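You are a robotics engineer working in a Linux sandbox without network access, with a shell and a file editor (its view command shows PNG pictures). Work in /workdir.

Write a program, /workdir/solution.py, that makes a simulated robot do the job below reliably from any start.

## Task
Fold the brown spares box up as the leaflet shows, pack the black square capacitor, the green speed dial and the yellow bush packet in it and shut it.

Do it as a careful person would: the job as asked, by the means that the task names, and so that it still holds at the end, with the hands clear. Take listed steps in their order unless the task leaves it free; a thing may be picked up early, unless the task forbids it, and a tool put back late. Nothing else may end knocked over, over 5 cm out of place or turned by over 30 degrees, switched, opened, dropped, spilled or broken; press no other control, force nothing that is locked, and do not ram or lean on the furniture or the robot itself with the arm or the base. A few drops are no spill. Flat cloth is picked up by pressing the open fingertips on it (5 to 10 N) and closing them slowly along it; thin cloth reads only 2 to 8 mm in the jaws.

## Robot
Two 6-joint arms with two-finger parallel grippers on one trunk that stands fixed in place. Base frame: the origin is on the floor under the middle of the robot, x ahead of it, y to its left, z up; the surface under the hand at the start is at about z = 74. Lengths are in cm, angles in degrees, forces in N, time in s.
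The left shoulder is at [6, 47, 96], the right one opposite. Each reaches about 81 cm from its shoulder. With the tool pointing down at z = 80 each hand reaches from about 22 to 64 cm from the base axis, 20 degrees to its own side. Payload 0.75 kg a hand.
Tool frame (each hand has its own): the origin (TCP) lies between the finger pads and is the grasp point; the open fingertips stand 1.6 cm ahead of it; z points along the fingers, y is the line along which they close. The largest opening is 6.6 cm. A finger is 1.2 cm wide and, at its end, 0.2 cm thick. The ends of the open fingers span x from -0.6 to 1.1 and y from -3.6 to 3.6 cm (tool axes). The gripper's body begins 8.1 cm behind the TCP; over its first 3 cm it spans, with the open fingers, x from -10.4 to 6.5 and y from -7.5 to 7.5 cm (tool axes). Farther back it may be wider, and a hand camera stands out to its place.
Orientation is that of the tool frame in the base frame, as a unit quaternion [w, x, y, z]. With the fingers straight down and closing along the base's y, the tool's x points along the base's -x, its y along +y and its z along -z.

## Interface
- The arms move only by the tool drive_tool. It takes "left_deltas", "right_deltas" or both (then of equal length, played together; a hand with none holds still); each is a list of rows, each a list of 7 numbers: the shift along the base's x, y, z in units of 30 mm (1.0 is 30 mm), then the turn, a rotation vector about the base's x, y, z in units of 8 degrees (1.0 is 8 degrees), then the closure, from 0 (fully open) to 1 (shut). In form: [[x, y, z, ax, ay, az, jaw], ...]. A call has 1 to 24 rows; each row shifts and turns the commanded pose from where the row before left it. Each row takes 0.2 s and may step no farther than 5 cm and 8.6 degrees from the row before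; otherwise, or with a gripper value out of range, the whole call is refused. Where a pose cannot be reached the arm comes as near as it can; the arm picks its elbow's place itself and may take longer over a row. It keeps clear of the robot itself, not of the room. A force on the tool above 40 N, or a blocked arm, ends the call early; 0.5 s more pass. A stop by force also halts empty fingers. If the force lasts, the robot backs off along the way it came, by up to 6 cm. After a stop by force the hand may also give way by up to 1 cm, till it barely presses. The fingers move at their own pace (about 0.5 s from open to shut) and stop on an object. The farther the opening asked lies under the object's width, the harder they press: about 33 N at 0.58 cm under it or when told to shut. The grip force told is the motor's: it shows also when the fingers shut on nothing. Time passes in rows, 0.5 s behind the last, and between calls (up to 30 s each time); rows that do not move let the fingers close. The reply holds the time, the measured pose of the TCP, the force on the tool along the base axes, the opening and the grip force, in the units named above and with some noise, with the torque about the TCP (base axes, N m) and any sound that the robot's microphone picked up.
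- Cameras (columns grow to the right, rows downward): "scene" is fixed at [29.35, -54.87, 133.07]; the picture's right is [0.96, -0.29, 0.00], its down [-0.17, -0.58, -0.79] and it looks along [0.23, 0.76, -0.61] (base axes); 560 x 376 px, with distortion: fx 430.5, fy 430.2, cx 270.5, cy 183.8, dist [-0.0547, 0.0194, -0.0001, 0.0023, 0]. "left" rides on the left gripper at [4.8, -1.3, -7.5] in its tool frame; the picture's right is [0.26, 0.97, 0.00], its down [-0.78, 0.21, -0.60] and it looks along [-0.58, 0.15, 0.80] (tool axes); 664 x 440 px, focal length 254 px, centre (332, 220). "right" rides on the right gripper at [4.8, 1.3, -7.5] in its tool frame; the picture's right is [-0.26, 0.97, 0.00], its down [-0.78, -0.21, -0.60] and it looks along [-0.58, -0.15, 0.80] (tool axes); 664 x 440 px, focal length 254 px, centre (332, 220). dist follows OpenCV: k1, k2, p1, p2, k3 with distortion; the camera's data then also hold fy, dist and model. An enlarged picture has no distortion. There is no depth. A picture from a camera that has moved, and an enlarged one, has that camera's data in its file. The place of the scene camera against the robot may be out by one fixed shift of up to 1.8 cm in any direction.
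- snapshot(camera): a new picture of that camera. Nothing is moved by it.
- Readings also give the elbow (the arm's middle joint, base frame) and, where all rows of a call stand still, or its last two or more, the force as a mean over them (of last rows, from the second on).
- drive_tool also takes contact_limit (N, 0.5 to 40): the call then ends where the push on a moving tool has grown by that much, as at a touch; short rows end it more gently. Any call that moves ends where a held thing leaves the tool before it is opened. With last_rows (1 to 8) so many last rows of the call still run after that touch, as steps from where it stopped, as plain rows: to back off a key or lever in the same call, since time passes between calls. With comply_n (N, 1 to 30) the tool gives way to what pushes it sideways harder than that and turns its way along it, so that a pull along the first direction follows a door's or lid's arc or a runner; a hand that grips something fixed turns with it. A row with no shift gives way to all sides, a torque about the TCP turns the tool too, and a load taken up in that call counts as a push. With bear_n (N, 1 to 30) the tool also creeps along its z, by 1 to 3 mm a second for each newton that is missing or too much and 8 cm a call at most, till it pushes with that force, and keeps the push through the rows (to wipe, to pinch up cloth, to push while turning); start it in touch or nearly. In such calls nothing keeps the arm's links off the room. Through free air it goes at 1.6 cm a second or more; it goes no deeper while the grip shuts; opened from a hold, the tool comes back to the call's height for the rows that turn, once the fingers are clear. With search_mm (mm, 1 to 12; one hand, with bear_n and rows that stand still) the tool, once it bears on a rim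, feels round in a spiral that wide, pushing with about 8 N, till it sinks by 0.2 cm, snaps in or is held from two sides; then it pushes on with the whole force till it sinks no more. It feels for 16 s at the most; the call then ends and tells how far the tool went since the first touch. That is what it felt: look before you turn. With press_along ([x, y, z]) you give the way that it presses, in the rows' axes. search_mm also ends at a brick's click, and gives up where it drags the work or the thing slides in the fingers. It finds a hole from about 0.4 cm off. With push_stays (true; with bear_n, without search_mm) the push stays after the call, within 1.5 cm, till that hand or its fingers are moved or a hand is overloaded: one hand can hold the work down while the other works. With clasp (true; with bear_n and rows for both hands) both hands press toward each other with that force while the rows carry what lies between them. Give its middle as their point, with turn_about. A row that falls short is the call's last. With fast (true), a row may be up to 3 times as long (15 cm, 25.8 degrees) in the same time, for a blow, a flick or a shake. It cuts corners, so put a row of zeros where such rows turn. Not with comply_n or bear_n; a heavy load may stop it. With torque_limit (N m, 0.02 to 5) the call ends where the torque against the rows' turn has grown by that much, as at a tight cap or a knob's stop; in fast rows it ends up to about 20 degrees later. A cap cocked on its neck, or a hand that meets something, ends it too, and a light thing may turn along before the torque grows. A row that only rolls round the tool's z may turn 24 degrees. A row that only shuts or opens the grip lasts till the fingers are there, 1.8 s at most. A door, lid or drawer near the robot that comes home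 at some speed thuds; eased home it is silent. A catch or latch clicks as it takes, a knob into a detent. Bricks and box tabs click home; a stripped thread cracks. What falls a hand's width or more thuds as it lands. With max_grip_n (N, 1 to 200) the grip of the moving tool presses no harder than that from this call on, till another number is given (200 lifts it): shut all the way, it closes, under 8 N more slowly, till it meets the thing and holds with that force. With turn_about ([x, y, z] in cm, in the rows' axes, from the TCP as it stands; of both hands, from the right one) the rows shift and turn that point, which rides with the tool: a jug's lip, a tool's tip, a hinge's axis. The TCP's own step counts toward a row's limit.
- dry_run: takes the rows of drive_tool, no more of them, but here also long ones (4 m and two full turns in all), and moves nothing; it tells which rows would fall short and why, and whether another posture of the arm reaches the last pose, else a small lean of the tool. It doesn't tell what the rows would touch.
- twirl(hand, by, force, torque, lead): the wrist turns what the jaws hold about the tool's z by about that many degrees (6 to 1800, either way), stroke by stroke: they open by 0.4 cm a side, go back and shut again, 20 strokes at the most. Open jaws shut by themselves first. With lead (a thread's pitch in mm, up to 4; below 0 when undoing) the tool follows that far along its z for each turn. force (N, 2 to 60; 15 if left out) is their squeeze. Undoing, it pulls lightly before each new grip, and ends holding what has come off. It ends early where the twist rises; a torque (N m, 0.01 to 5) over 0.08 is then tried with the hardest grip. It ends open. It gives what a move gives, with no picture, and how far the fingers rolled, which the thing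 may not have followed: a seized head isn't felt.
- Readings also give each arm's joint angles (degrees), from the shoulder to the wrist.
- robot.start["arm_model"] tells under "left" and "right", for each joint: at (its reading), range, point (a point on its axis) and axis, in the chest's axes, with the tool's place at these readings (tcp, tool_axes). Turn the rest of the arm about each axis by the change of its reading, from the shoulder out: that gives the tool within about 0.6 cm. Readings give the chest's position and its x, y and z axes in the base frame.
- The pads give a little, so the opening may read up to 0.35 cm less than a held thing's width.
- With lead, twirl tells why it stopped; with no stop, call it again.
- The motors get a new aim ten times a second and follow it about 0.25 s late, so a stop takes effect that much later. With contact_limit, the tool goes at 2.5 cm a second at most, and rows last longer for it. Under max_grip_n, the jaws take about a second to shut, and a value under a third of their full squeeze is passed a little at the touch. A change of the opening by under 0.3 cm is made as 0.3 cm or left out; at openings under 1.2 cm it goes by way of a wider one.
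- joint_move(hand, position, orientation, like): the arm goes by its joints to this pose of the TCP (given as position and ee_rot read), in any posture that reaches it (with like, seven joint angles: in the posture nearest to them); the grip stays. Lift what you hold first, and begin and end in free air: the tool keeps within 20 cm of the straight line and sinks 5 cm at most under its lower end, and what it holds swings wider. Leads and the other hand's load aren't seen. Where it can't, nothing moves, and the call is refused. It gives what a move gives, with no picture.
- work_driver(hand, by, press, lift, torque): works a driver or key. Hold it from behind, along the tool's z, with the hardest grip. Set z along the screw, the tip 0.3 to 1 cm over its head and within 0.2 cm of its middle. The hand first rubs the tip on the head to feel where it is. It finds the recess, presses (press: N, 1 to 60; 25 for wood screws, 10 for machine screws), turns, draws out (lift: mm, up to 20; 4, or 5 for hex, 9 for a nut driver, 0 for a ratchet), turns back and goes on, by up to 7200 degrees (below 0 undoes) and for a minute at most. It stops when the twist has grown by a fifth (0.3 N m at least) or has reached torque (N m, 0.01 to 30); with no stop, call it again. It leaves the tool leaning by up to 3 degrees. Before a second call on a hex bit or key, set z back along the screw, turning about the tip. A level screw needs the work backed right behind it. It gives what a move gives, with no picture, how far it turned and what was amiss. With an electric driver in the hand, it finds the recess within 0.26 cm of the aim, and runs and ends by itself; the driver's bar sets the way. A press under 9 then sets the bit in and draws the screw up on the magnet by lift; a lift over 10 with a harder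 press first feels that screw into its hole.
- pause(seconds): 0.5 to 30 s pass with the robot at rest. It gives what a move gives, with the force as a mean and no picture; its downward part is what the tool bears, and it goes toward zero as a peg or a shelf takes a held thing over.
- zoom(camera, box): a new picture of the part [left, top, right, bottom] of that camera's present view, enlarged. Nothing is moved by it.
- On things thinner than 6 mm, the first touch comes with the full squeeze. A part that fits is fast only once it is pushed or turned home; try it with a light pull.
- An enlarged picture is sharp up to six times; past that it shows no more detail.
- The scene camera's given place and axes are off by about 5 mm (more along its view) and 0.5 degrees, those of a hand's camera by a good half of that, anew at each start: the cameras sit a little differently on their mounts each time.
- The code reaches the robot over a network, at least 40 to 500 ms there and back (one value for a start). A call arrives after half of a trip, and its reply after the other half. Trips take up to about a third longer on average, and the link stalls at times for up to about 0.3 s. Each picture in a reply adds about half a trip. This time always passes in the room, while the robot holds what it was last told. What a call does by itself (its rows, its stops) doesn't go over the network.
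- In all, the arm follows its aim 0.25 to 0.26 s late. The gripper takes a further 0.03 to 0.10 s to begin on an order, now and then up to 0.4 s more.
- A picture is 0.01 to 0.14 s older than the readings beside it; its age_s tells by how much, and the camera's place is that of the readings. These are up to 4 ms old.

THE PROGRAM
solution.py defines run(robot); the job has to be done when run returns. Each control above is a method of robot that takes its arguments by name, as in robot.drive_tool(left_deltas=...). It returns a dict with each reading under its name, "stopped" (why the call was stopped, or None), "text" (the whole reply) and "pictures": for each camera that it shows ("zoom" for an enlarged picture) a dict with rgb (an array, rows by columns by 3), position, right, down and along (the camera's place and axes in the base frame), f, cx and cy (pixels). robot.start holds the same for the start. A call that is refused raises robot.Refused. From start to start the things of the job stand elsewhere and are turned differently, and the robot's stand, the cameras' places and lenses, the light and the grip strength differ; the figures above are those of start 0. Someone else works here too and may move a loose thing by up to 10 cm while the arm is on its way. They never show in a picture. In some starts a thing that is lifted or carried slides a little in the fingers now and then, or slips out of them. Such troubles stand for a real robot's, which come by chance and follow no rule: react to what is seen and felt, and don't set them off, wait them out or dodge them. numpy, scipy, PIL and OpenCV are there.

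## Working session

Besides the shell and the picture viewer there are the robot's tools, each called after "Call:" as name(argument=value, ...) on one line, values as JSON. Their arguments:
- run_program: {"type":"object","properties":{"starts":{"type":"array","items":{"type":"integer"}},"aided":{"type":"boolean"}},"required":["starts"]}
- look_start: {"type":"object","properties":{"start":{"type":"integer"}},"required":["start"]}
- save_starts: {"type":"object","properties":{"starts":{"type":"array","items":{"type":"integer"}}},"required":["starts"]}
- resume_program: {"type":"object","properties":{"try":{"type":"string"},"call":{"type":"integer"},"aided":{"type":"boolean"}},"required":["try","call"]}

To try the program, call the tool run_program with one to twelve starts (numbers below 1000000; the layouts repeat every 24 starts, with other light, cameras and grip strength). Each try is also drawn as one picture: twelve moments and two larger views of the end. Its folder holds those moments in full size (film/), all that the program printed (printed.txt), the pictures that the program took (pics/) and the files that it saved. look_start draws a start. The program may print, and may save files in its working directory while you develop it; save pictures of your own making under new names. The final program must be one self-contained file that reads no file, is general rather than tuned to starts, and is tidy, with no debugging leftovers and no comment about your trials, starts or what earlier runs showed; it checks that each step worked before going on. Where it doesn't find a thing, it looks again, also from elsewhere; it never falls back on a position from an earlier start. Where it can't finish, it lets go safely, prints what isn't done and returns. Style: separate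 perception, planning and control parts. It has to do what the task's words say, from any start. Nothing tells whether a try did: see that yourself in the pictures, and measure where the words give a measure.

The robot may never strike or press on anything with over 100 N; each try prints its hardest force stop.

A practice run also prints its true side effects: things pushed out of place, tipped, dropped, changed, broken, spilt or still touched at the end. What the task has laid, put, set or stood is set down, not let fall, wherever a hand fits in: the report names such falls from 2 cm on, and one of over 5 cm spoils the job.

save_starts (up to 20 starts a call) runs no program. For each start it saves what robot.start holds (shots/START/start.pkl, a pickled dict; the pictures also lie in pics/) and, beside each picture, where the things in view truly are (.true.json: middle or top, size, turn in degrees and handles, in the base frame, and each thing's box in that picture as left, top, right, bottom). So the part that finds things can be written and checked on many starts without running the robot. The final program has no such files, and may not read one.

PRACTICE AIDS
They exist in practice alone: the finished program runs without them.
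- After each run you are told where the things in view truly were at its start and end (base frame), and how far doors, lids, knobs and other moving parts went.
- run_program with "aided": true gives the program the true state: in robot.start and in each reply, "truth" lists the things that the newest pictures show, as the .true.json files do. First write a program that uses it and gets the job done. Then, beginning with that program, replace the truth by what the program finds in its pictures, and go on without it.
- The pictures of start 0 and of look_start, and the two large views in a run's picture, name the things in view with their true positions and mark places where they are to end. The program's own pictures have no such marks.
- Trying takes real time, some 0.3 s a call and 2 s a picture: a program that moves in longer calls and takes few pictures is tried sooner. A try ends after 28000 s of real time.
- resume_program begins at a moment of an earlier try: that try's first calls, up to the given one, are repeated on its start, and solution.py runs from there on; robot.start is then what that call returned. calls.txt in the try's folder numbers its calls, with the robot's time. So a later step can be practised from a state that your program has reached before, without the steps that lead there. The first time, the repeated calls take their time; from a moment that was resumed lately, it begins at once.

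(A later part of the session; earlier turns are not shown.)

Call:
run_program(starts=[134,123,128,121,120,122,124,125,126,127])

```text
start 134: the program ran to its end; ended at 1625 s after 943 calls; force stops 0; side effects: none; picture: runs/090_start134/film.png
truly, at the start (base frame, cm): brown spares box middle [36.4, 18.2, 74.1], turned 22.0 degrees; black square capacitor middle [58.2, 23.1, 74.9], turned 102.0 degrees; brown spares box inside top [36.4, 18.4, 74.3], turned 22.0 degrees; green speed dial middle [57.2, 8.2, 74.9], turned 21.0 degrees; yellow bush packet middle [57.8, 15.1, 74.9], turned 165.0 degrees; brown spares box left front ear middle [30.4, 4.3, 74.1], turned to -0.0 degrees (shut 90.0, open 0.0); brown spares box left side middle [26.4, 14.2, 74.1], turned to -0.0 degrees (shut 90.0, open 0.0); brown spares box wall top middle [41.6, 5.4, 74.1], turned to -0.0 degrees (shut 90.0, open 0.0); brown spares box front wall middle [40.5, 8.2, 74.1], turned to -0.0 degrees (shut 90.0, open 0.0); brown spares box inner wall middle [42.7, 2.7, 74.1], turned to -0.0 degrees (shut 90.0, open 0.0); brown spares box left back ear middle [22.4, 24.2, 74.1], turned to 0.0 degrees (shut 90.0, open 0.0); brown spares box right front ear middle [50.5, 12.3, 74.1], turned to -0.0 degrees (shut 90.0, open 0.0); brown spares box right back ear middle [42.5, 32.2, 74.1], turned to 0.0 degrees (shut 90.0, open 0.0); brown spares box right lid wing middle [37.5, 41.8, 74.1], turned to 0.0 degrees (shut 90.0, open 0.0); brown spares box back wall middle [32.4, 28.3, 74.1], turned to -0.0 degrees (shut 90.0, open 0.0); brown spares box right side middle [46.5, 22.3, 74.1], turned to -0.0 degrees (shut 90.0, open 0.0)
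truly, at the end (base frame, cm): brown spares box inside top [41.3, -4.3, 74.3], turned -2.0 degrees; brown spares box wall top middle [41.0, -12.3, 79.5], turned to 79.8 degrees (shut 90.0, open 0.0); brown spares box lid middle [41.3, -3.8, 79.1], turned to 94.7 degrees (shut 90.0, open 0.0); brown spares box inner wall middle [41.0, -11.9, 77.0], turned to 99.3 degrees (shut 90.0, open 0.0); brown spares box front wall middle [41.0, -12.6, 76.8], turned to 89.6 degrees (shut 90.0, open 0.0); brown spares box left lid wing middle [33.8, -3.7, 77.1], turned to 95.5 degrees (shut 90.0, open 0.0); brown spares box lid flap middle [41.0, -11.5, 76.6], turned to 85.1 degrees (shut 90.0, open 0.0); brown spares box left side middle [33.2, -4.1, 76.8], turned to 91.4 degrees (shut 90.0, open 0.0); brown spares box back wall middle [41.6, 3.8, 76.8], turned to 87.8 degrees (shut 90.0, open 0.0); small folded blue t-shirt middle [40.0, -27.0, 77.1], turned -89.0 degrees; brown spares box right side middle [49.4, -4.8, 76.8], turned to 89.7 degrees (shut 90.0, open 0.0); small folded grey t-shirt middle [40.3, -26.5, 75.0], turned -91.0 degrees; leaflet middle [74.6, 14.7, 87.3], turned -94.0 degrees
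truly, parts that move: brown spares box left front ear turns from 90 (shut) to 0 (open) degrees: -0 at the start, -55 to 150.6 on the way, 89.6 at the end; brown spares box left side turns from 90 (shut) to 0 (open) degrees: -0 at the start, -0 to 153.7 on the way, 91.4 at the end; brown spares box wall top turns from 90 (shut) to 0 (open) degrees: -0 at the start, -1.8 to 80.2 on the way, 79.8 at the end; brown spares box front wall turns from 90 (shut) to 0 (open) degrees: -0 at the start, -0 to 90.5 on the way, 89.6 at the end; brown spares box inner wall turns from 90 (shut) to 0 (open) degrees: -0 at the start, -0 to 133 on the way, 99.3 at the end; brown spares box left back ear turns from 90 (shut) to 0 (open) degrees: 0 at the start, -54.9 to 154.3 on the way, 89.5 at the end; brown spares box right front ear turns from 90 (shut) to 0 (open) degrees: -0 at the start, -28.5 to 142.7 on the way, 89.6 at the end; brown spares box right back ear turns from 90 (shut) to 0 (open) degrees: 0 at the start, -28.5 to 153.7 on the way, 89.5 at the end
The box is folded, packed and shut.

start 123: the program ran to its end; ended at 1547 s after 872 calls; force stops 0; side effects: none; picture: runs/090_start123/film.png
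truly, at the start (base frame, cm): brown spares box middle [36.0, 3.7, 74.1], turned 11.0 degrees; black square capacitor middle [59.9, -1.2, 74.9], turned 38.0 degrees; brown spares box inside top [36.0, 3.9, 74.3], turned 11.0 degrees; green speed dial middle [58.4, 29.7, 74.9], turned 133.0 degrees; yellow bush packet middle [55.1, 17.5, 74.9], turned 53.0 degrees; brown spares box lid middle [32.0, 24.4, 74.1], turned to 0.0 degrees (shut 90.0, open 0.0); brown spares box back wall middle [34.0, 14.3, 74.1], turned to -0.0 degrees (shut 90.0, open 0.0); brown spares box right lid wing middle [41.5, 26.6, 74.1], turned to 0.0 degrees (shut 90.0, open 0.0); brown spares box right back ear middle [44.6, 16.3, 74.1], turned to 0.0 degrees (shut 90.0, open 0.0); brown spares box left lid wing middle [22.4, 22.9, 74.1], turned to 0.0 degrees (shut 90.0, open 0.0); brown spares box lid flap middle [30.1, 34.1, 74.1], turned to 0.0 degrees (shut 90.0, open 0.0); brown spares box left back ear middle [23.4, 12.2, 74.1], turned to 0.0 degrees (shut 90.0, open 0.0); brown spares box right side middle [46.7, 5.8, 74.1], turned to -0.0 degrees (shut 90.0, open 0.0); brown spares box left front ear middle [27.5, -8.9, 74.1], turned to -0.0 degrees (shut 90.0, open 0.0); brown spares box left side middle [25.4, 1.6, 74.1], turned to -0.0 degrees (shut 90.0, open 0.0); brown spares box front wall middle [38.1, -6.9, 74.1], turned to -0.0 degrees (shut 90.0, open 0.0)
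truly, at the end (base frame, cm): brown spares box inside top [39.6, -4.5, 74.3], turned 1.0 degrees; brown spares box wall top middle [39.7, -12.5, 79.5], turned to 80.4 degrees (shut 90.0, open 0.0); brown spares box lid middle [39.5, -3.9, 79.1], turned to 94.7 degrees (shut 90.0, open 0.0); brown spares box inner wall middle [39.7, -12.1, 76.9], turned to 98.7 degrees (shut 90.0, open 0.0); brown spares box left lid wing middle [32.1, -4.3, 77.1], turned to 95.8 degrees (shut 90.0, open 0.0); brown spares box front wall middle [39.7, -12.8, 76.8], turned to 89.6 degrees (shut 90.0, open 0.0); brown spares box left side middle [31.5, -4.8, 76.8], turned to 91.4 degrees (shut 90.0, open 0.0); brown spares box lid flap middle [39.7, -11.6, 76.6], turned to 85.1 degrees (shut 90.0, open 0.0); brown spares box back wall middle [39.4, 3.6, 76.8], turned to 87.8 degrees (shut 90.0, open 0.0); brown spares box right side middle [47.7, -4.5, 76.8], turned to 89.7 degrees (shut 90.0, open 0.0); small folded blue t-shirt middle [40.0, -32.0, 77.1], turned -89.0 degrees; small folded grey t-shirt middle [40.3, -31.5, 75.0], turned -91.0 degrees; leaflet middle [78.1, 16.2, 87.3], turned -91.0 degrees
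truly, parts that move: brown spares box lid turns from 90 (shut) to 0 (open) degrees: 0 at the start, -0.5 to 94.7 on the way, 94.7 at the end; brown spares box back wall turns from 90 (shut) to 0 (open) degrees: -0 at the start, -1.5 to 90.5 on the way, 87.8 at the end; brown spares box right lid wing turns from 90 (shut) to 0 (open) degrees: 0 at the start, 0 to 172 on the way, 96.5 at the end; brown spares box right back ear turns from 90 (shut) to 0 (open) degrees: 0 at the start, -27.9 to 155.7 on the way, 89.5 at the end; brown spares box left lid wing turns from 90 (shut) to 0 (open) degrees: 0 at the start, 0 to 172 on the way, 95.8 at the end; brown spares box lid flap turns from 90 (shut) to 0 (open) degrees: 0 at the start, 0 to 139.2 on the way, 85.1 at the end; brown spares box left back ear turns from 90 (shut) to 0 (open) degrees: 0 at the start, -57.7 to 153 on the way, 89.5 at the end; brown spares box right side turns from 90 (shut) to 0 (open) degrees: -0 at the start, -0 to 146.9 on the way, 89.7 at the end
The box is folded, packed and shut.

start 128: the program ran to its end; ended at 1817 s after 995 calls; force stops 0; side effects: none; picture: runs/090_start128/film.png
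truly, at the start (base frame, cm): brown spares box middle [44.5, 16.8, 74.1], turned -15.0 degrees; black square capacitor middle [68.1, 24.9, 74.9], turned -136.0 degrees; brown spares box inside top [44.5, 17.0, 74.3], turned -15.0 degrees; green speed dial middle [56.9, -9.8, 74.9], turned 122.0 degrees; yellow bush packet middle [62.9, 12.1, 74.9], turned 49.0 degrees; brown spares box left back ear middle [36.9, 30.0, 74.1], turned to 0.0 degrees (shut 90.0, open 0.0); brown spares box left lid wing middle [40.7, 40.1, 74.1], turned to 0.0 degrees (shut 90.0, open 0.0); brown spares box back wall middle [47.3, 27.3, 74.1], turned to -0.0 degrees (shut 90.0, open 0.0); brown spares box lid middle [50.0, 37.2, 74.1], turned to 0.0 degrees (shut 90.0, open 0.0); long spacer middle [41.8, 51.5, 78.6], turned 90.0 degrees; brown spares box left side middle [34.1, 19.7, 74.1], turned to -0.0 degrees (shut 90.0, open 0.0); brass thumb nut middle [36.8, 51.5, 75.5], turned 90.0 degrees; long spacer middle [41.8, 56.5, 78.6], turned 90.0 degrees; brown spares box inner wall middle [40.1, 0.6, 74.1], turned to -0.0 degrees (shut 90.0, open 0.0); brown spares box lid flap middle [52.6, 46.7, 74.1], turned to 0.0 degrees (shut 90.0, open 0.0); brown spares box right lid wing middle [59.5, 35.0, 74.1], turned to 0.0 degrees (shut 90.0, open 0.0)
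truly, at the end (base frame, cm): brown spares box inside top [39.4, -5.4, 74.3], turned -3.0 degrees; brown spares box wall top middle [38.9, -13.4, 79.5], turned to 80.7 degrees (shut 90.0, open 0.0); brown spares box lid middle [39.4, -4.9, 79.1], turned to 94.7 degrees (shut 90.0, open 0.0); brown spares box inner wall middle [38.9, -13.1, 76.9], turned to 98.4 degrees (shut 90.0, open 0.0); brown spares box front wall middle [38.9, -13.8, 76.8], turned to 89.5 degrees (shut 90.0, open 0.0); brown spares box lid flap middle [39.0, -12.6, 76.6], turned to 85.1 degrees (shut 90.0, open 0.0); brown spares box left lid wing middle [31.9, -4.7, 77.1], turned to 93.9 degrees (shut 90.0, open 0.0); brown spares box left side middle [31.3, -5.1, 76.8], turned to 91.4 degrees (shut 90.0, open 0.0); brown spares box back wall middle [39.9, 2.6, 76.8], turned to 87.8 degrees (shut 90.0, open 0.0); brown spares box right side middle [47.5, -6.1, 76.8], turned to 89.7 degrees (shut 90.0, open 0.0); small folded blue t-shirt middle [45.0, -37.0, 77.1], turned -89.0 degrees; small folded grey t-shirt middle [45.3, -36.6, 75.0], turned -91.0 degrees
truly, parts that move: brown spares box left back ear turns from 90 (shut) to 0 (open) degrees: 0 at the start, -27.9 to 150.9 on the way, 89.5 at the end; brown spares box left lid wing turns from 90 (shut) to 0 (open) degrees: 0 at the start, 0 to 168.9 on the way, 93.9 at the end; brown spares box back wall turns from 90 (shut) to 0 (open) degrees: -0 at the start, -1.1 to 90.5 on the way, 87.8 at the end; brown spares box lid turns from 90 (shut) to 0 (open) degrees: 0 at the start, -0.4 to 94.7 on the way, 94.7 at the end; brown spares box left side turns from 90 (shut) to 0 (open) degrees: -0 at the start, -0 to 146.8 on the way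, 91.4 at the end; brown spares box inner wall turns from 90 (shut) to 0 (open) degrees: -0 at the start, -0 to 127 on the way, 98.4 at the end; brown spares box lid flap turns from 90 (shut) to 0 (open) degrees: 0 at the start, 0 to 134 on the way, 85.1 at the end; brown spares box right lid wing turns from 90 (shut) to 0 (open) degrees: 0 at the start, 0 to 172 on the way, 95.9 at the end
The box is folded, packed and shut.

start 121: the program ran to its end; ended at 1356 s after 873 calls; force stops 0; side effects: none; picture: runs/090_start121/film.png
truly, at the start (base frame, cm): brown spares box middle [38.6, 16.5, 74.1], turned 21.0 degrees; black square capacitor middle [60.5, 15.8, 74.9], turned -176.0 degrees; brown spares box inside top [38.5, 16.6, 74.3], turned 21.0 degrees; green speed dial middle [60.6, 6.0, 74.9], turned -134.0 degrees; yellow bush packet middle [58.4, -7.5, 74.9], turned 177.0 degrees; brown spares box left front ear middle [32.5, 2.5, 74.1], turned to -0.0 degrees (shut 90.0, open 0.0); brown spares box back wall middle [34.6, 26.5, 74.1], turned to -0.0 degrees (shut 90.0, open 0.0); brown spares box inner wall middle [44.7, 0.9, 74.1], turned to -0.0 degrees (shut 90.0, open 0.0); brown spares box left side middle [28.5, 12.5, 74.1], turned to -0.0 degrees (shut 90.0, open 0.0); brown spares box left back ear middle [24.6, 22.5, 74.1], turned to 0.0 degrees (shut 90.0, open 0.0); brown spares box wall top middle [43.6, 3.6, 74.1], turned to -0.0 degrees (shut 90.0, open 0.0); brown spares box right side middle [48.6, 20.4, 74.1], turned to -0.0 degrees (shut 90.0, open 0.0); brown spares box right back ear middle [44.7, 30.4, 74.1], turned to 0.0 degrees (shut 90.0, open 0.0); brown spares box front wall middle [42.5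, 6.4, 74.1], turned to -0.0 degrees (shut 90.0, open 0.0); small folded blue t-shirt middle [40.0, -32.0, 77.1], turned -89.0 degrees; brown spares box lid middle [30.8, 36.1, 74.1], turned to 0.0 degrees (shut 90.0, open 0.0)
truly, at the end (base frame, cm): brown spares box inside top [41.2, -3.6, 74.3], turned 0.0 degrees; brown spares box wall top middle [41.1, -11.6, 79.5], turned to 80.5 degrees (shut 90.0, open 0.0); brown spares box lid middle [41.2, -3.1, 79.1], turned to 94.7 degrees (shut 90.0, open 0.0); brown spares box inner wall middle [41.1, -11.3, 76.9], turned to 98.7 degrees (shut 90.0, open 0.0); brown spares box front wall middle [41.1, -12.0, 76.8], turned to 89.6 degrees (shut 90.0, open 0.0); brown spares box left lid wing middle [33.5, -3.3, 77.1], turned to 92.0 degrees (shut 90.0, open 0.0); brown spares box left side middle [33.1, -3.8, 76.8], turned to 91.4 degrees (shut 90.0, open 0.0); brown spares box lid flap middle [41.1, -10.8, 76.6], turned to 85.1 degrees (shut 90.0, open 0.0); brown spares box back wall middle [41.2, 4.5, 76.8], turned to 87.8 degrees (shut 90.0, open 0.0); brown spares box right side middle [49.3, -3.8, 76.8], turned to 89.7 degrees (shut 90.0, open 0.0); small folded blue t-shirt middle [40.0, -32.0, 77.1], turned -89.0 degrees; small folded grey t-shirt middle [40.3, -31.6, 75.0], turned -91.0 degrees; leaflet middle [77.2, 12.8, 87.3], turned -92.0 degrees
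truly, parts that move: brown spares box left front ear turns from 90 (shut) to 0 (open) degrees: -0 at the start, -27.9 to 151.9 on the way, 89.6 at the end; brown spares box back wall turns from 90 (shut) to 0 (open) degrees: -0 at the start, -1.5 to 90.5 on the way, 87.8 at the end; brown spares box inner wall turns from 90 (shut) to 0 (open) degrees: -0 at the start, -0 to 133.9 on the way, 98.7 at the end; brown spares box left side turns from 90 (shut) to 0 (open) degrees: -0 at the start, -0 to 146.4 on the way, 91.4 at the end; brown spares box left back ear turns from 90 (shut) to 0 (open) degrees: 0 at the start, -27.9 to 149.6 on the way, 89.5 at the end; brown spares box wall top turns from 90 (shut) to 0 (open) degrees: -0 at the start, -1 to 80.8 on the way, 80.5 at the end; brown spares box right side turns from 90 (shut) to 0 (open) degrees: -0 at the start, -0 to 146.3 on the way, 89.7 at the end; brown spares box right back ear turns from 90 (shut) to 0 (open) degrees: 0 at the start, -27.9 to 153.2 on the way, 89.5 at the end
The box is folded, packed and shut.

start 120: the program ran to its end; ended at 1663 s after 998 calls; force stops 0; side effects: none; picture: runs/090_start120/film.png
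truly, at the start (base frame, cm): brown spares box middle [37.1, 3.4, 74.1], turned -4.0 degrees; brown spares box inside top [37.1, 3.6, 74.3], turned -4.0 degrees; green speed dial middle [56.0, 27.1, 74.9], turned 176.0 degrees; brown spares box lid flap middle [39.0, 34.3, 74.1], turned to 0.0 degrees (shut 90.0, open 0.0); brown spares box front wall middle [36.4, -7.4, 74.1], turned to -0.0 degrees (shut 90.0, open 0.0); brown spares box wall top middle [36.2, -10.4, 74.1], turned to -0.0 degrees (shut 90.0, open 0.0); brown spares box inner wall middle [36.1, -13.3, 74.1], turned to 0.0 degrees (shut 90.0, open 0.0); brown spares box lid middle [38.4, 24.5, 74.1], turned to 0.0 degrees (shut 90.0, open 0.0); brown spares box right lid wing middle [48.2, 24.2, 74.1], turned to 0.0 degrees (shut 90.0, open 0.0); brown spares box left front ear middle [25.7, -6.6, 74.1], turned to -0.0 degrees (shut 90.0, open 0.0); brown spares box right front ear middle [47.2, -8.0, 74.1], turned to -0.0 degrees (shut 90.0, open 0.0); brown spares box left side middle [26.3, 4.1, 74.1], turned to -0.0 degrees (shut 90.0, open 0.0); brown spares box left lid wing middle [28.7, 25.4, 74.1], turned to 0.0 degrees (shut 90.0, open 0.0); brown spares box right side middle [47.9, 2.8, 74.1], turned to -0.0 degrees (shut 90.0, open 0.0); brown spares box back wall middle [37.8, 14.2, 74.1], turned to -0.0 degrees (shut 90.0, open 0.0); brown spares box right back ear middle [48.5, 13.5, 74.1], turned to 0.0 degrees (shut 90.0, open 0.0)
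truly, at the end (base frame, cm): brown spares box inside top [41.2, -5.3, 74.3], turned 2.0 degrees; brown spares box wall top middle [41.5, -13.3, 79.5], turned to 80.3 degrees (shut 90.0, open 0.0); brown spares box lid middle [41.2, -4.8, 79.1], turned to 94.7 degrees (shut 90.0, open 0.0); brown spares box left lid wing middle [33.6, -5.3, 77.1], turned to 94.9 degrees (shut 90.0, open 0.0); brown spares box inner wall middle [41.4, -12.9, 76.9], turned to 98.8 degrees (shut 90.0, open 0.0); brown spares box left side middle [33.1, -5.8, 76.8], turned to 91.4 degrees (shut 90.0, open 0.0); brown spares box front wall middle [41.5, -13.7, 76.8], turned to 89.6 degrees (shut 90.0, open 0.0); brown spares box lid flap middle [41.4, -12.5, 76.6], turned to 85.1 degrees (shut 90.0, open 0.0); brown spares box back wall middle [40.9, 2.8, 76.8], turned to 87.8 degrees (shut 90.0, open 0.0); brown spares box right side middle [49.3, -5.2, 76.8], turned to 89.7 degrees (shut 90.0, open 0.0); small folded blue t-shirt middle [40.0, -32.0, 77.1], turned -89.0 degrees; small folded grey t-shirt middle [40.3, -31.6, 75.0], turned -91.0 degrees; leaflet middle [77.7, 14.0, 87.3], turned -90.0 degrees
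truly, parts that move: brown spares box lid flap turns from 90 (shut) to 0 (open) degrees: 0 at the start, 0 to 139.1 on the way, 85.1 at the end; brown spares box front wall turns from 90 (shut) to 0 (open) degrees: -0 at the start, -0 to 90.5 on the way, 89.6 at the end; brown spares box wall top turns from 90 (shut) to 0 (open) degrees: -0 at the start, -2.6 to 81 on the way, 80.3 at the end; brown spares box inner wall turns from 90 (shut) to 0 (open) degrees: 0 at the start, 0 to 135.4 on the way, 98.8 at the end; brown spares box lid turns from 90 (shut) to 0 (open) degrees: 0 at the start, -0.4 to 94.7 on the way, 94.7 at the end; brown spares box right lid wing turns from 90 (shut) to 0 (open) degrees: 0 at the start, 0 to 172 on the way, 96 at the end; brown spares box left front ear turns from 90 (shut) to 0 (open) degrees: -0 at the start, -41.1 to 152.4 on the way, 89.6 at the end; brown spares box right front ear turns from 90 (shut) to 0 (open) degrees: -0 at the start, -35.9 to 143.9 on the way, 89.6 at the end
While trying to fold the far front ear: the box does not come to lie where the arms get at it
The box is folded, packed and shut.

start 122: the program ran to its end; ended at 1618 s after 996 calls; force stops 0; side effects: none; picture: runs/090_start122/film.png
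truly, at the start (base frame, cm): brown spares box middle [35.8, 4.2, 74.1], turned 31.0 degrees; black square capacitor middle [56.5, 31.6, 74.9], turned 74.0 degrees; brown spares box inside top [35.7, 4.3, 74.3], turned 31.0 degrees; green speed dial middle [58.4, -0.5, 74.9], turned -169.0 degrees; yellow bush packet middle [54.0, 12.6, 74.9], turned -157.0 degrees; brown spares box front wall middle [41.3, -5.2, 74.1], turned to -0.0 degrees (shut 90.0, open 0.0); brown spares box left front ear middle [31.9, -10.6, 74.1], turned to -0.0 degrees (shut 90.0, open 0.0); brown spares box wall top middle [42.8, -7.7, 74.1], turned to -0.0 degrees (shut 90.0, open 0.0); brown spares box left side middle [26.4, -1.3, 74.1], turned to -0.0 degrees (shut 90.0, open 0.0); brown spares box inner wall middle [44.3, -10.3, 74.1], turned to 0.0 degrees (shut 90.0, open 0.0); brown spares box right front ear middle [50.5, 0.4, 74.1], turned to -0.0 degrees (shut 90.0, open 0.0); brown spares box right side middle [45.1, 9.7, 74.1], turned to -0.0 degrees (shut 90.0, open 0.0); brown spares box back wall middle [30.3, 13.5, 74.1], turned to -0.0 degrees (shut 90.0, open 0.0); brown spares box left back ear middle [21.0, 7.9, 74.1], turned to 0.0 degrees (shut 90.0, open 0.0); brown spares box right lid wing middle [33.2, 27.6, 74.1], turned to 0.0 degrees (shut 90.0, open 0.0); brown spares box right back ear middle [39.6, 18.9, 74.1], turned to 0.0 degrees (shut 90.0, open 0.0)
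truly, at the end (base frame, cm): brown spares box middle [40.7, -4.5, 74.1], turned 0.0 degrees; brown spares box inside top [40.7, -4.3, 74.3], turned 0.0 degrees; brown spares box wall top middle [40.7, -12.3, 79.5], turned to 80.3 degrees (shut 90.0, open 0.0); brown spares box lid middle [40.7, -3.8, 79.2], turned to 94.1 degrees (shut 90.0, open 0.0); brown spares box inner wall middle [40.7, -12.0, 76.9], turned to 98.8 degrees (shut 90.0, open 0.0); brown spares box left lid wing middle [33.2, -4.1, 77.1], turned to 95.6 degrees (shut 90.0, open 0.0); brown spares box front wall middle [40.7, -12.7, 76.8], turned to 89.6 degrees (shut 90.0, open 0.0); brown spares box lid flap middle [40.7, -11.5, 76.7], turned to 85.7 degrees (shut 90.0, open 0.0); brown spares box left side middle [32.6, -4.5, 76.8], turned to 91.4 degrees (shut 90.0, open 0.0); brown spares box back wall middle [40.7, 3.8, 76.8], turned to 87.8 degrees (shut 90.0, open 0.0); brown spares box right side middle [48.9, -4.5, 76.8], turned to 89.6 degrees (shut 90.0, open 0.0); small folded blue t-shirt middle [40.0, -32.0, 77.1], turned -89.0 degrees; small folded grey t-shirt middle [40.3, -31.6, 75.0], turned -91.0 degrees; leaflet middle [74.5, 16.5, 87.3], turned -92.0 degrees
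truly, parts that move: brown spares box front wall turns from 90 (shut) to 0 (open) degrees: -0 at the start, -0 to 90.6 on the way, 89.6 at the end; brown spares box left front ear turns from 90 (shut) to 0 (open) degrees: -0 at the start, -59.2 to 148.8 on the way, 89.6 at the end; brown spares box wall top turns from 90 (shut) to 0 (open) degrees: -0 at the start, -1.2 to 80.6 on the way, 80.3 at the end; brown spares box left side turns from 90 (shut) to 0 (open) degrees: -0 at the start, -0 to 155 on the way, 91.4 at the end; brown spares box inner wall turns from 90 (shut) to 0 (open) degrees: 0 at the start, 0 to 135.7 on the way, 98.8 at the end; brown spares box right front ear turns from 90 (shut) to 0 (open) degrees: -0 at the start, -31.9 to 143.5 on the way, 89.6 at the end; brown spares box right side turns from 90 (shut) to 0 (open) degrees: -0 at the start, -0 to 147.8 on the way, 89.6 at the end; brown spares box back wall turns from 90 (shut) to 0 (open) degrees: -0 at the start, -1 to 90.5 on the way, 87.8 at the end
The box is folded, packed and shut.

start 124: the program ran to its end; ended at 2362 s after 1443 calls; force stops 0; side effects: none; picture: runs/090_start124/film.png
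truly, at the start (base frame, cm): brown spares box middle [42.4, 11.0, 74.1], turned 8.0 degrees; black square capacitor middle [62.6, 13.4, 74.9], turned 89.0 degrees; brown spares box inside top [42.4, 11.2, 74.3], turned 8.0 degrees; green speed dial middle [60.2, 21.8, 74.9], turned 168.0 degrees; yellow bush packet middle [60.8, -5.4, 74.9], turned 103.0 degrees; brown spares box left front ear middle [33.3, -1.1, 74.1], turned to -0.0 degrees (shut 90.0, open 0.0); brown spares box inner wall middle [44.8, -5.6, 74.1], turned to -0.0 degrees (shut 90.0, open 0.0); brown spares box wall top middle [44.4, -2.7, 74.1], turned to -0.0 degrees (shut 90.0, open 0.0); brown spares box front wall middle [44.0, 0.3, 74.1], turned to -0.0 degrees (shut 90.0, open 0.0); brown spares box lid middle [39.5, 31.9, 74.1], turned to 0.0 degrees (shut 90.0, open 0.0); brown spares box left side middle [31.7, 9.5, 74.1], turned to -0.0 degrees (shut 90.0, open 0.0); brown spares box left lid wing middle [29.8, 30.9, 74.1], turned to 0.0 degrees (shut 90.0, open 0.0); brown spares box lid flap middle [38.1, 41.7, 74.1], turned to 0.0 degrees (shut 90.0, open 0.0); brown spares box back wall middle [40.9, 21.7, 74.1], turned to -0.0 degrees (shut 90.0, open 0.0); brown spares box right lid wing middle [49.1, 33.6, 74.1], turned to 0.0 degrees (shut 90.0, open 0.0); brown spares box left back ear middle [30.2, 20.2, 74.1], turned to 0.0 degrees (shut 90.0, open 0.0)
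truly, at the end (base frame, cm): brown spares box middle [39.1, -7.9, 74.1], turned 0.0 degrees; black square capacitor middle [42.3, -5.4, 75.2], turned 89.0 degrees; brown spares box inside top [39.1, -7.8, 74.3], turned 0.0 degrees; green speed dial middle [42.1, -10.2, 75.2], turned 123.0 degrees; yellow bush packet middle [36.7, -10.2, 75.2], turned -164.0 degrees; brown spares box wall top middle [39.0, -15.8, 79.5], turned to 80.2 degrees (shut 90.0, open 0.0); brown spares box left side middle [31.0, -7.9, 76.8], turned to 91.4 degrees (shut 90.0, open 0.0); brown spares box inner wall middle [39.0, -15.4, 76.9], turned to 98.9 degrees (shut 90.0, open 0.0); brown spares box right lid wing middle [46.8, 13.5, 76.2], turned to 95.5 degrees (shut 90.0, open 0.0); brown spares box front wall middle [39.0, -16.1, 76.8], turned to 89.6 degrees (shut 90.0, open 0.0); brown spares box left lid wing middle [31.7, 13.6, 76.2], turned to 95.0 degrees (shut 90.0, open 0.0); brown spares box lid middle [39.2, 13.2, 74.2], turned to -0.0 degrees (shut 90.0, open 0.0); brown spares box lid flap middle [39.3, 22.4, 75.6], turned to 42.9 degrees (shut 90.0, open 0.0); brown spares box right back ear middle [44.4, -0.2, 76.9], turned to 91.6 degrees (shut 90.0, open 0.0); brown spares box left back ear middle [34.0, -0.1, 76.7], turned to 89.7 degrees (shut 90.0, open 0.0); brown spares box back wall middle [39.2, 2.9, 74.2], turned to 0.0 degrees (shut 90.0, open 0.0)
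truly, parts that move: brown spares box left front ear turns from 90 (shut) to 0 (open) degrees: -0 at the start, -60.4 to 152.8 on the way, 89.6 at the end; brown spares box inner wall turns from 90 (shut) to 0 (open) degrees: -0 at the start, -0 to 138.7 on the way, 98.9 at the end; brown spares box wall top turns from 90 (shut) to 0 (open) degrees: -0 at the start, -2.5 to 81.1 on the way, 80.2 at the end; brown spares box front wall turns from 90 (shut) to 0 (open) degrees: -0 at the start, -0 to 90.6 on the way, 89.6 at the end; brown spares box lid turns from 90 (shut) to 0 (open) degrees: 0 at the start, -1 to 0.2 on the way, -0 at the end; brown spares box left side turns from 90 (shut) to 0 (open) degrees: -0 at the start, -0 to 155.3 on the way, 91.4 at the end; brown spares box left lid wing turns from 90 (shut) to 0 (open) degrees: 0 at the start, 0 to 172 on the way, 95 at the end; brown spares box lid flap turns from 90 (shut) to 0 (open) degrees: 0 at the start, 0 to 141.4 on the way, 42.9 at the end
While trying to fold the far front ear: the box does not come to lie where the arms get at it
Stopped: could not raise the lid. Not done: raise the lid, shut the lid.

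start 125: the program ran to its end; ended at 1583 s after 994 calls; force stops 0; side effects: none; picture: runs/090_start125/film.png
truly, at the start (base frame, cm): brown spares box middle [35.5, 11.4, 74.1], turned -15.0 degrees; black square capacitor middle [59.7, 15.3, 74.9], turned 88.0 degrees; brown spares box inside top [35.6, 11.6, 74.3], turned -15.0 degrees; green speed dial middle [51.5, -2.9, 74.9], turned -29.0 degrees; yellow bush packet middle [60.4, 26.6, 74.9], turned -21.0 degrees; brown spares box left lid wing middle [31.5, 34.7, 74.1], turned to 0.0 degrees (shut 90.0, open 0.0); brown spares box lid middle [40.9, 31.9, 74.1], turned to 0.0 degrees (shut 90.0, open 0.0); brown spares box inner wall middle [31.3, -4.8, 74.1], turned to -0.0 degrees (shut 90.0, open 0.0); brown spares box wall top middle [32.0, -1.9, 74.1], turned to -0.0 degrees (shut 90.0, open 0.0); brown spares box left back ear middle [27.8, 24.6, 74.1], turned to 0.0 degrees (shut 90.0, open 0.0); brown spares box back wall middle [38.3, 21.9, 74.1], turned to -0.0 degrees (shut 90.0, open 0.0); brown spares box front wall middle [32.8, 1.0, 74.1], turned to -0.0 degrees (shut 90.0, open 0.0); brown spares box lid flap middle [43.4, 41.4, 74.1], turned to 0.0 degrees (shut 90.0, open 0.0); brown spares box right front ear middle [43.3, -1.7, 74.1], turned to -0.0 degrees (shut 90.0, open 0.0); brown spares box right lid wing middle [50.4, 29.8, 74.1], turned to 0.0 degrees (shut 90.0, open 0.0); brown spares box left front ear middle [22.4, 3.8, 74.1], turned to -0.0 degrees (shut 90.0, open 0.0)
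truly, at the end (base frame, cm): brown spares box inside top [39.0, -5.2, 74.3], turned -5.0 degrees; brown spares box wall top middle [38.2, -13.2, 79.5], turned to 80.4 degrees (shut 90.0, open 0.0); brown spares box lid middle [39.0, -4.8, 79.1], turned to 93.1 degrees (shut 90.0, open 0.0); brown spares box inner wall middle [38.3, -12.8, 76.9], turned to 98.7 degrees (shut 90.0, open 0.0); brown spares box front wall middle [38.2, -13.5, 76.8], turned to 89.6 degrees (shut 90.0, open 0.0); brown spares box lid flap middle [38.3, -12.4, 76.6], turned to 87.0 degrees (shut 90.0, open 0.0); brown spares box left lid wing middle [31.5, -4.4, 77.1], turned to 95.0 degrees (shut 90.0, open 0.0); brown spares box left side middle [30.9, -4.6, 76.8], turned to 91.4 degrees (shut 90.0, open 0.0); brown spares box back wall middle [39.8, 2.8, 76.8], turned to 89.4 degrees (shut 90.0, open 0.0); brown spares box right side middle [47.1, -6.2, 76.8], turned to 89.5 degrees (shut 90.0, open 0.0); small folded blue t-shirt middle [40.0, -32.0, 77.1], turned -89.0 degrees; small folded grey t-shirt middle [40.3, -31.5, 75.0], turned -91.0 degrees; leaflet middle [76.7, 13.5, 87.3], turned -90.0 degrees
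truly, parts that move: brown spares box left lid wing turns from 90 (shut) to 0 (open) degrees: 0 at the start, 0 to 172 on the way, 95 at the end; brown spares box lid turns from 90 (shut) to 0 (open) degrees: 0 at the start, -0.4 to 93.1 on the way, 93.1 at the end; brown spares box inner wall turns from 90 (shut) to 0 (open) degrees: -0 at the start, -0 to 125.3 on the way, 98.7 at the end; brown spares box wall top turns from 90 (shut) to 0 (open) degrees: -0 at the start, -1.2 to 80.7 on the way, 80.4 at the end; brown spares box left back ear turns from 90 (shut) to 0 (open) degrees: 0 at the start, -46 to 150.9 on the way, 89.6 at the end; brown spares box back wall turns from 90 (shut) to 0 (open) degrees: -0 at the start, -1.5 to 90.5 on the way, 89.4 at the end; brown spares box front wall turns from 90 (shut) to 0 (open) degrees: -0 at the start, -0 to 90.5 on the way, 89.6 at the end; brown spares box lid flap turns from 90 (shut) to 0 (open) degrees: 0 at the start, 0 to 137.1 on the way, 87 at the end
The box is folded, packed and shut.

start 126: the program ran to its end; ended at 1372 s after 865 calls; force stops 0; side effects: none; picture: runs/090_start126/film.png
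truly, at the start (base frame, cm): brown spares box middle [42.2, 5.8, 74.1], turned -1.0 degrees; black square capacitor middle [63.1, 26.9, 74.9], turned -14.0 degrees; brown spares box inside top [42.2, 5.9, 74.3], turned -1.0 degrees; green speed dial middle [60.0, -1.3, 74.9], turned 5.0 degrees; yellow bush packet middle [64.0, -9.2, 74.9], turned -128.0 degrees; brown spares box left front ear middle [31.3, -4.9, 74.1], turned to -0.0 degrees (shut 90.0, open 0.0); brown spares box inner wall middle [42.0, -11.0, 74.1], turned to -0.0 degrees (shut 90.0, open 0.0); brown spares box left back ear middle [31.5, 16.6, 74.1], turned to 0.0 degrees (shut 90.0, open 0.0); brown spares box wall top middle [42.0, -8.1, 74.1], turned to -0.0 degrees (shut 90.0, open 0.0); brown spares box front wall middle [42.1, -5.1, 74.1], turned to -0.0 degrees (shut 90.0, open 0.0); brown spares box left side middle [31.4, 5.9, 74.1], turned to -0.0 degrees (shut 90.0, open 0.0); brown spares box back wall middle [42.3, 16.6, 74.1], turned to -0.0 degrees (shut 90.0, open 0.0); brown spares box left lid wing middle [32.7, 27.3, 74.1], turned to 0.0 degrees (shut 90.0, open 0.0); brown spares box lid middle [42.4, 26.9, 74.1], turned to 0.0 degrees (shut 90.0, open 0.0); brown spares box right front ear middle [52.9, -5.1, 74.1], turned to -0.0 degrees (shut 90.0, open 0.0); small folded blue t-shirt middle [45.0, -37.0, 77.1], turned -89.0 degrees
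truly, at the end (base frame, cm): brown spares box middle [38.3, -6.0, 74.1], turned -4.0 degrees; brown spares box inside top [38.3, -5.8, 74.3], turned -4.0 degrees; brown spares box wall top middle [37.7, -13.8, 79.5], turned to 80.5 degrees (shut 90.0, open 0.0); brown spares box lid middle [38.3, -5.3, 79.3], turned to 93.7 degrees (shut 90.0, open 0.0); brown spares box inner wall middle [37.7, -13.4, 76.9], turned to 98.6 degrees (shut 90.0, open 0.0); brown spares box lid flap middle [37.8, -13.0, 76.9], turned to 86.2 degrees (shut 90.0, open 0.0); brown spares box front wall middle [37.7, -14.1, 76.8], turned to 89.6 degrees (shut 90.0, open 0.0); brown spares box left lid wing middle [30.8, -5.0, 77.2], turned to 95.1 degrees (shut 90.0, open 0.0); brown spares box left side middle [30.2, -5.4, 76.8], turned to 91.4 degrees (shut 90.0, open 0.0); brown spares box back wall middle [38.9, 2.3, 76.8], turned to 87.7 degrees (shut 90.0, open 0.0); brown spares box right side middle [46.4, -6.6, 76.8], turned to 89.7 degrees (shut 90.0, open 0.0); small folded blue t-shirt middle [45.0, -37.0, 77.1], turned -89.0 degrees; small folded grey t-shirt middle [45.3, -36.6, 75.0], turned -91.0 degrees
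truly, parts that move: brown spares box left front ear turns from 90 (shut) to 0 (open) degrees: -0 at the start, -51.8 to 153 on the way, 89.6 at the end; brown spares box inner wall turns from 90 (shut) to 0 (open) degrees: -0 at the start, -0 to 131.6 on the way, 98.6 at the end; brown spares box left back ear turns from 90 (shut) to 0 (open) degrees: 0 at the start, -51.7 to 154.7 on the way, 89.5 at the end; brown spares box wall top turns from 90 (shut) to 0 (open) degrees: -0 at the start, -2.6 to 80.9 on the way, 80.5 at the end; brown spares box front wall turns from 90 (shut) to 0 (open) degrees: -0 at the start, -0 to 90.5 on the way, 89.6 at the end; brown spares box left side turns from 90 (shut) to 0 (open) degrees: -0 at the start, -0 to 152.8 on the way, 91.4 at the end; brown spares box back wall turns from 90 (shut) to 0 (open) degrees: -0 at the start, -1.5 to 90.5 on the way, 87.7 at the end; brown spares box left lid wing turns from 90 (shut) to 0 (open) degrees: 0 at the start, 0 to 172 on the way, 95.1 at the end
The box is folded, packed and shut.

start 127: the program ran to its end; ended at 1502 s after 886 calls; force stops 0; side effects: none; picture: runs/090_start127/film.png
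truly, at the start (base frame, cm): brown spares box middle [39.9, 8.8, 74.1], turned 38.0 degrees; black square capacitor middle [59.2, 18.9, 74.9], turned 4.0 degrees; brown spares box inside top [39.8, 8.9, 74.3], turned 38.0 degrees; green speed dial middle [61.7, -8.3, 74.9], turned 129.0 degrees; yellow bush packet middle [50.8, 27.4, 74.9], turned -132.0 degrees; brown spares box left front ear middle [38.2, -6.3, 74.1], turned to -0.0 degrees (shut 90.0, open 0.0); brown spares box left side middle [31.5, 2.1, 74.1], turned to -0.0 degrees (shut 90.0, open 0.0); brown spares box front wall middle [46.7, 0.3, 74.1], turned to -0.0 degrees (shut 90.0, open 0.0); brown spares box wall top middle [48.5, -2.0, 74.1], turned to -0.0 degrees (shut 90.0, open 0.0); brown spares box inner wall middle [50.4, -4.3, 74.1], turned to -0.0 degrees (shut 90.0, open 0.0); small folded blue t-shirt middle [40.0, -32.0, 77.1], turned -89.0 degrees; brown spares box right lid wing middle [34.2, 31.7, 74.1], turned to 0.0 degrees (shut 90.0, open 0.0); small folded grey t-shirt middle [40.3, -31.6, 75.0], turned -91.0 degrees; brown spares box left back ear middle [24.8, 10.5, 74.1], turned to 0.0 degrees (shut 90.0, open 0.0); brown spares box right back ear middle [41.7, 23.9, 74.1], turned to 0.0 degrees (shut 90.0, open 0.0); brown spares box lid middle [26.8, 25.3, 74.1], turned to -0.0 degrees (shut 90.0, open 0.0)
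truly, at the end (base frame, cm): brown spares box middle [41.4, -4.4, 74.1], turned 0.0 degrees; brown spares box inside top [41.4, -4.3, 74.3], turned 0.0 degrees; brown spares box wall top middle [41.5, -12.3, 79.5], turned to 79.8 degrees (shut 90.0, open 0.0); brown spares box lid middle [41.4, -3.7, 79.1], turned to 94.7 degrees (shut 90.0, open 0.0); brown spares box inner wall middle [41.5, -11.9, 77.0], turned to 99.3 degrees (shut 90.0, open 0.0); brown spares box front wall middle [41.5, -12.6, 76.8], turned to 89.6 degrees (shut 90.0, open 0.0); brown spares box left lid wing middle [33.9, -4.0, 77.1], turned to 95.3 degrees (shut 90.0, open 0.0); brown spares box left side middle [33.4, -4.5, 76.8], turned to 91.4 degrees (shut 90.0, open 0.0); brown spares box lid flap middle [41.5, -11.4, 76.6], turned to 85.1 degrees (shut 90.0, open 0.0); brown spares box back wall middle [41.4, 3.8, 76.8], turned to 87.8 degrees (shut 90.0, open 0.0); brown spares box right side middle [49.6, -4.4, 76.8], turned to 89.7 degrees (shut 90.0, open 0.0); small folded blue t-shirt middle [40.0, -32.0, 77.1], turned -89.0 degrees; small folded grey t-shirt middle [40.3, -31.6, 75.0], turned -91.0 degrees; leaflet middle [74.8, 18.6, 87.3], turned -92.0 degrees
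truly, parts that move: brown spares box left front ear turns from 90 (shut) to 0 (open) degrees: -0 at the start, -53.3 to 150.3 on the way, 89.6 at the end; brown spares box left side turns from 90 (shut) to 0 (open) degrees: -0 at the start, -0 to 153.2 on the way, 91.4 at the end; brown spares box front wall turns from 90 (shut) to 0 (open) degrees: -0 at the start, -0 to 90.5 on the way, 89.6 at the end; brown spares box wall top turns from 90 (shut) to 0 (open) degrees: -0 at the start, -3.4 to 80.1 on the way, 79.8 at the end; brown spares box inner wall turns from 90 (shut) to 0 (open) degrees: -0 at the start, -0 to 137.3 on the way, 99.3 at the end; brown spares box right lid wing turns from 90 (shut) to 0 (open) degrees: 0 at the start, 0 to 172 on the way, 95.9 at the end; brown spares box left back ear turns from 90 (shut) to 0 (open) degrees: 0 at the start, -53.3 to 153.6 on the way, 89.5 at the end; brown spares box right back ear turns from 90 (shut) to 0 (open) degrees: 0 at the start, -32.3 to 154 on the way, 89.6 at the end
The box is folded, packed and shut.
```

```bash
cd /workdir; cp solution.py dev/solution_090.py; ls runs/090_start124/film; ls runs/090_start124/pics | wc -l; head -5 runs/090_start124/calls.txt | cut -c1-200; cat runs/090_start124/printed.txt
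```

```text
00_0s.png
01_52s.png
02_126s.png
03_214s.png
04_335s.png
05_516s.png
06_798s.png
07_984s.png
08_1213s.png
09_1499s.png
10_2047s.png
11_2362s.png
564
1 2.0 s drive_tool
2 2.1 s snapshot
3 2.2 s snapshot
4 7.0 s drive_tool
5 7.0 s snapshot
While trying to fold the far front ear: the box does not come to lie where the arms get at it
Stopped: could not raise the lid. Not done: raise the lid, shut the lid.
```

View /workdir/runs/090_start124/film.png

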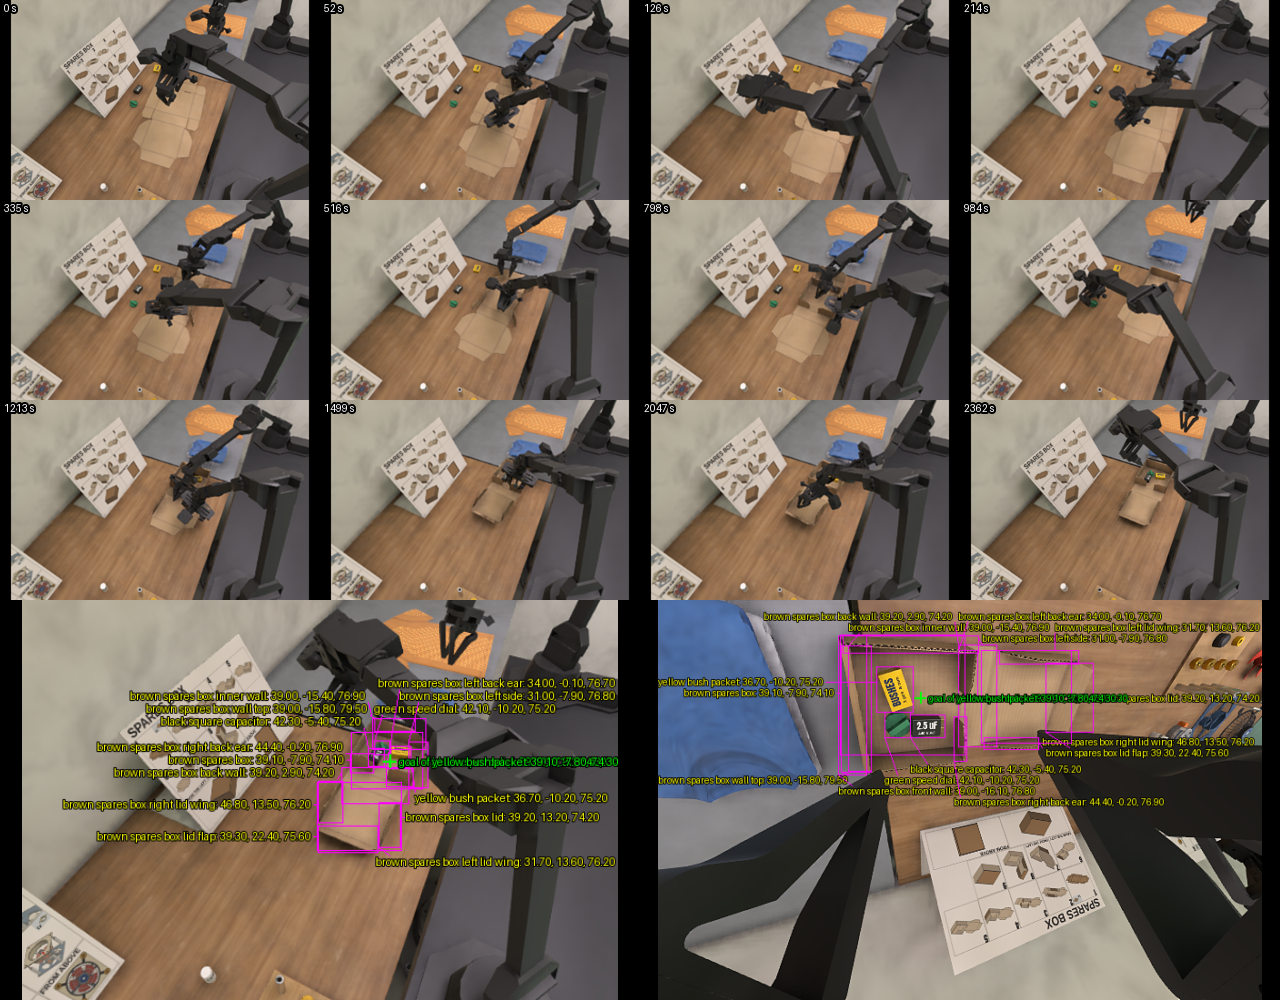

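```bash
cd /workdir/runs/090_start124; awk '{if($4=="pause")printf "%s:%s(%.0f) ",$1,$2,$2-p; p=$2}' calls.txt; echo; ls pics | grep png | tail -130 | sed 's/.png//; s/_left/l/; s/_right/r/' | tr '\n' ' '; cat pics/$(ls pics | grep json | tail -1) | head -c 400; echo; awk '$4=="snapshot"{n++; if($2>1250&&$2<1750) printf "%d=c%d@%.0f ",n,$1,$2}' calls.txt
```

```text
97:149.0(11) 203:318.2(11) 350:530.7(8) 378:578.3(9) 405:624.8(9) 432:670.8(9) 487:758.1(11) 748:1158.8(2) 818:1271.7(2) 892:1403.1(9) 918:1448.8(8) 946:1494.2(9) 979:1550.4(9) 1007:1600.1(9) 1033:1642.7(9) 1066:1699.3(9) 1090:1743.6(9) 1116:1786.5(9) 1148:1841.8(9) 1173:1887.2(9) 1201:1939.0(8) 1226:1984.2(8) 1250:2025.0(9) 1282:2081.3(9) 1307:2127.2(8) 1332:2168.9(9) 1361:2221.1(8) 1386:2265.7(9) 1436:2346.3(8) 
230l 243l 244r 246r 248l 263l 264r 266r 267l 281l 282r 284r 285l 301l 302r 304r 305l 319l 320r 322r 323l 335l 336r 338r 339l 349l 350r 352l 353r 355r 356l 369l 370r 372r 373l 380r 399l 400r 403r 404l 412r 429l 430r 432l 433r 440l 457l 458r 460l 461r 469l 486l 487r 489l 490r 497l 507l 508r 511r 512l 521r 543l 544r 547l 548r 560l 572l 573r 575r 576l 583r 633l 634r 636r 645l 646r 648l 665l 676l 677r 679l 693l 703l 704r 706r 719r 730l 731r 733r 741l 742r 745l 746r 756l 776l 778l 799l 801l 813l 814r 817l 818r 829l 849l 851l 871l 873l 884l 885r 887l 888r 899l 917l 919l 928l 929r 933l 934r 942l 960l 961r 964l 965r 974l 986l 987r 989l 990r 992l 993r {"position": [23.42, -13.18, 85.25], "right": [-0.3145, 0.933, 0.175], "down": [0.1073, -0.1483, 0.9831], "along": [0.9432, 0.328, -0.0534], "f": 254.2, "cx": 332.0, "cy": 220.0, "age_s": 0.035}
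148=c811@1257 149=c813@1259 150=c823@1283 151=c824@1283 152=c826@1288 153=c827@1288 154=c838@1301 155=c856@1324 156=c858@1326 157=c867@1344 158=c868@1344 159=c871@1352 160=c872@1352 161=c880@1361 162=c898@1418 163=c899@1418 164=c901@1423 165=c902@1423 166=c911@1433 167=c923@1460 168=c924@1460 169=c926@1462 170=c927@1463 171=c929@1468 172=c930@1468 173=c939@1478 174=c951@1505 175=c952@1505 176=c954@1508 177=c955@1508 178=c958@1515 179=c959@1516 180=c968@1525 181=c985@1566 182=c986@1567 183=c988@1572 184=c989@1572 185=c998@1582 186=c1012@1611 187=c1013@1611 188=c1015@1614 189=c1016@1614 190=c1018@1619 191=c1019@1619 192=c1026@1627 193=c1038@1654 194=c1039@1654 195=c1041@1656 196=c1042@1656 197=c1045@1664 198=c1046@1664 199=c1055@1674 200=c1072@1714 201=c1073@1714 202=c1075@1719 203=c1076@1720 204=c1083@1728 
```

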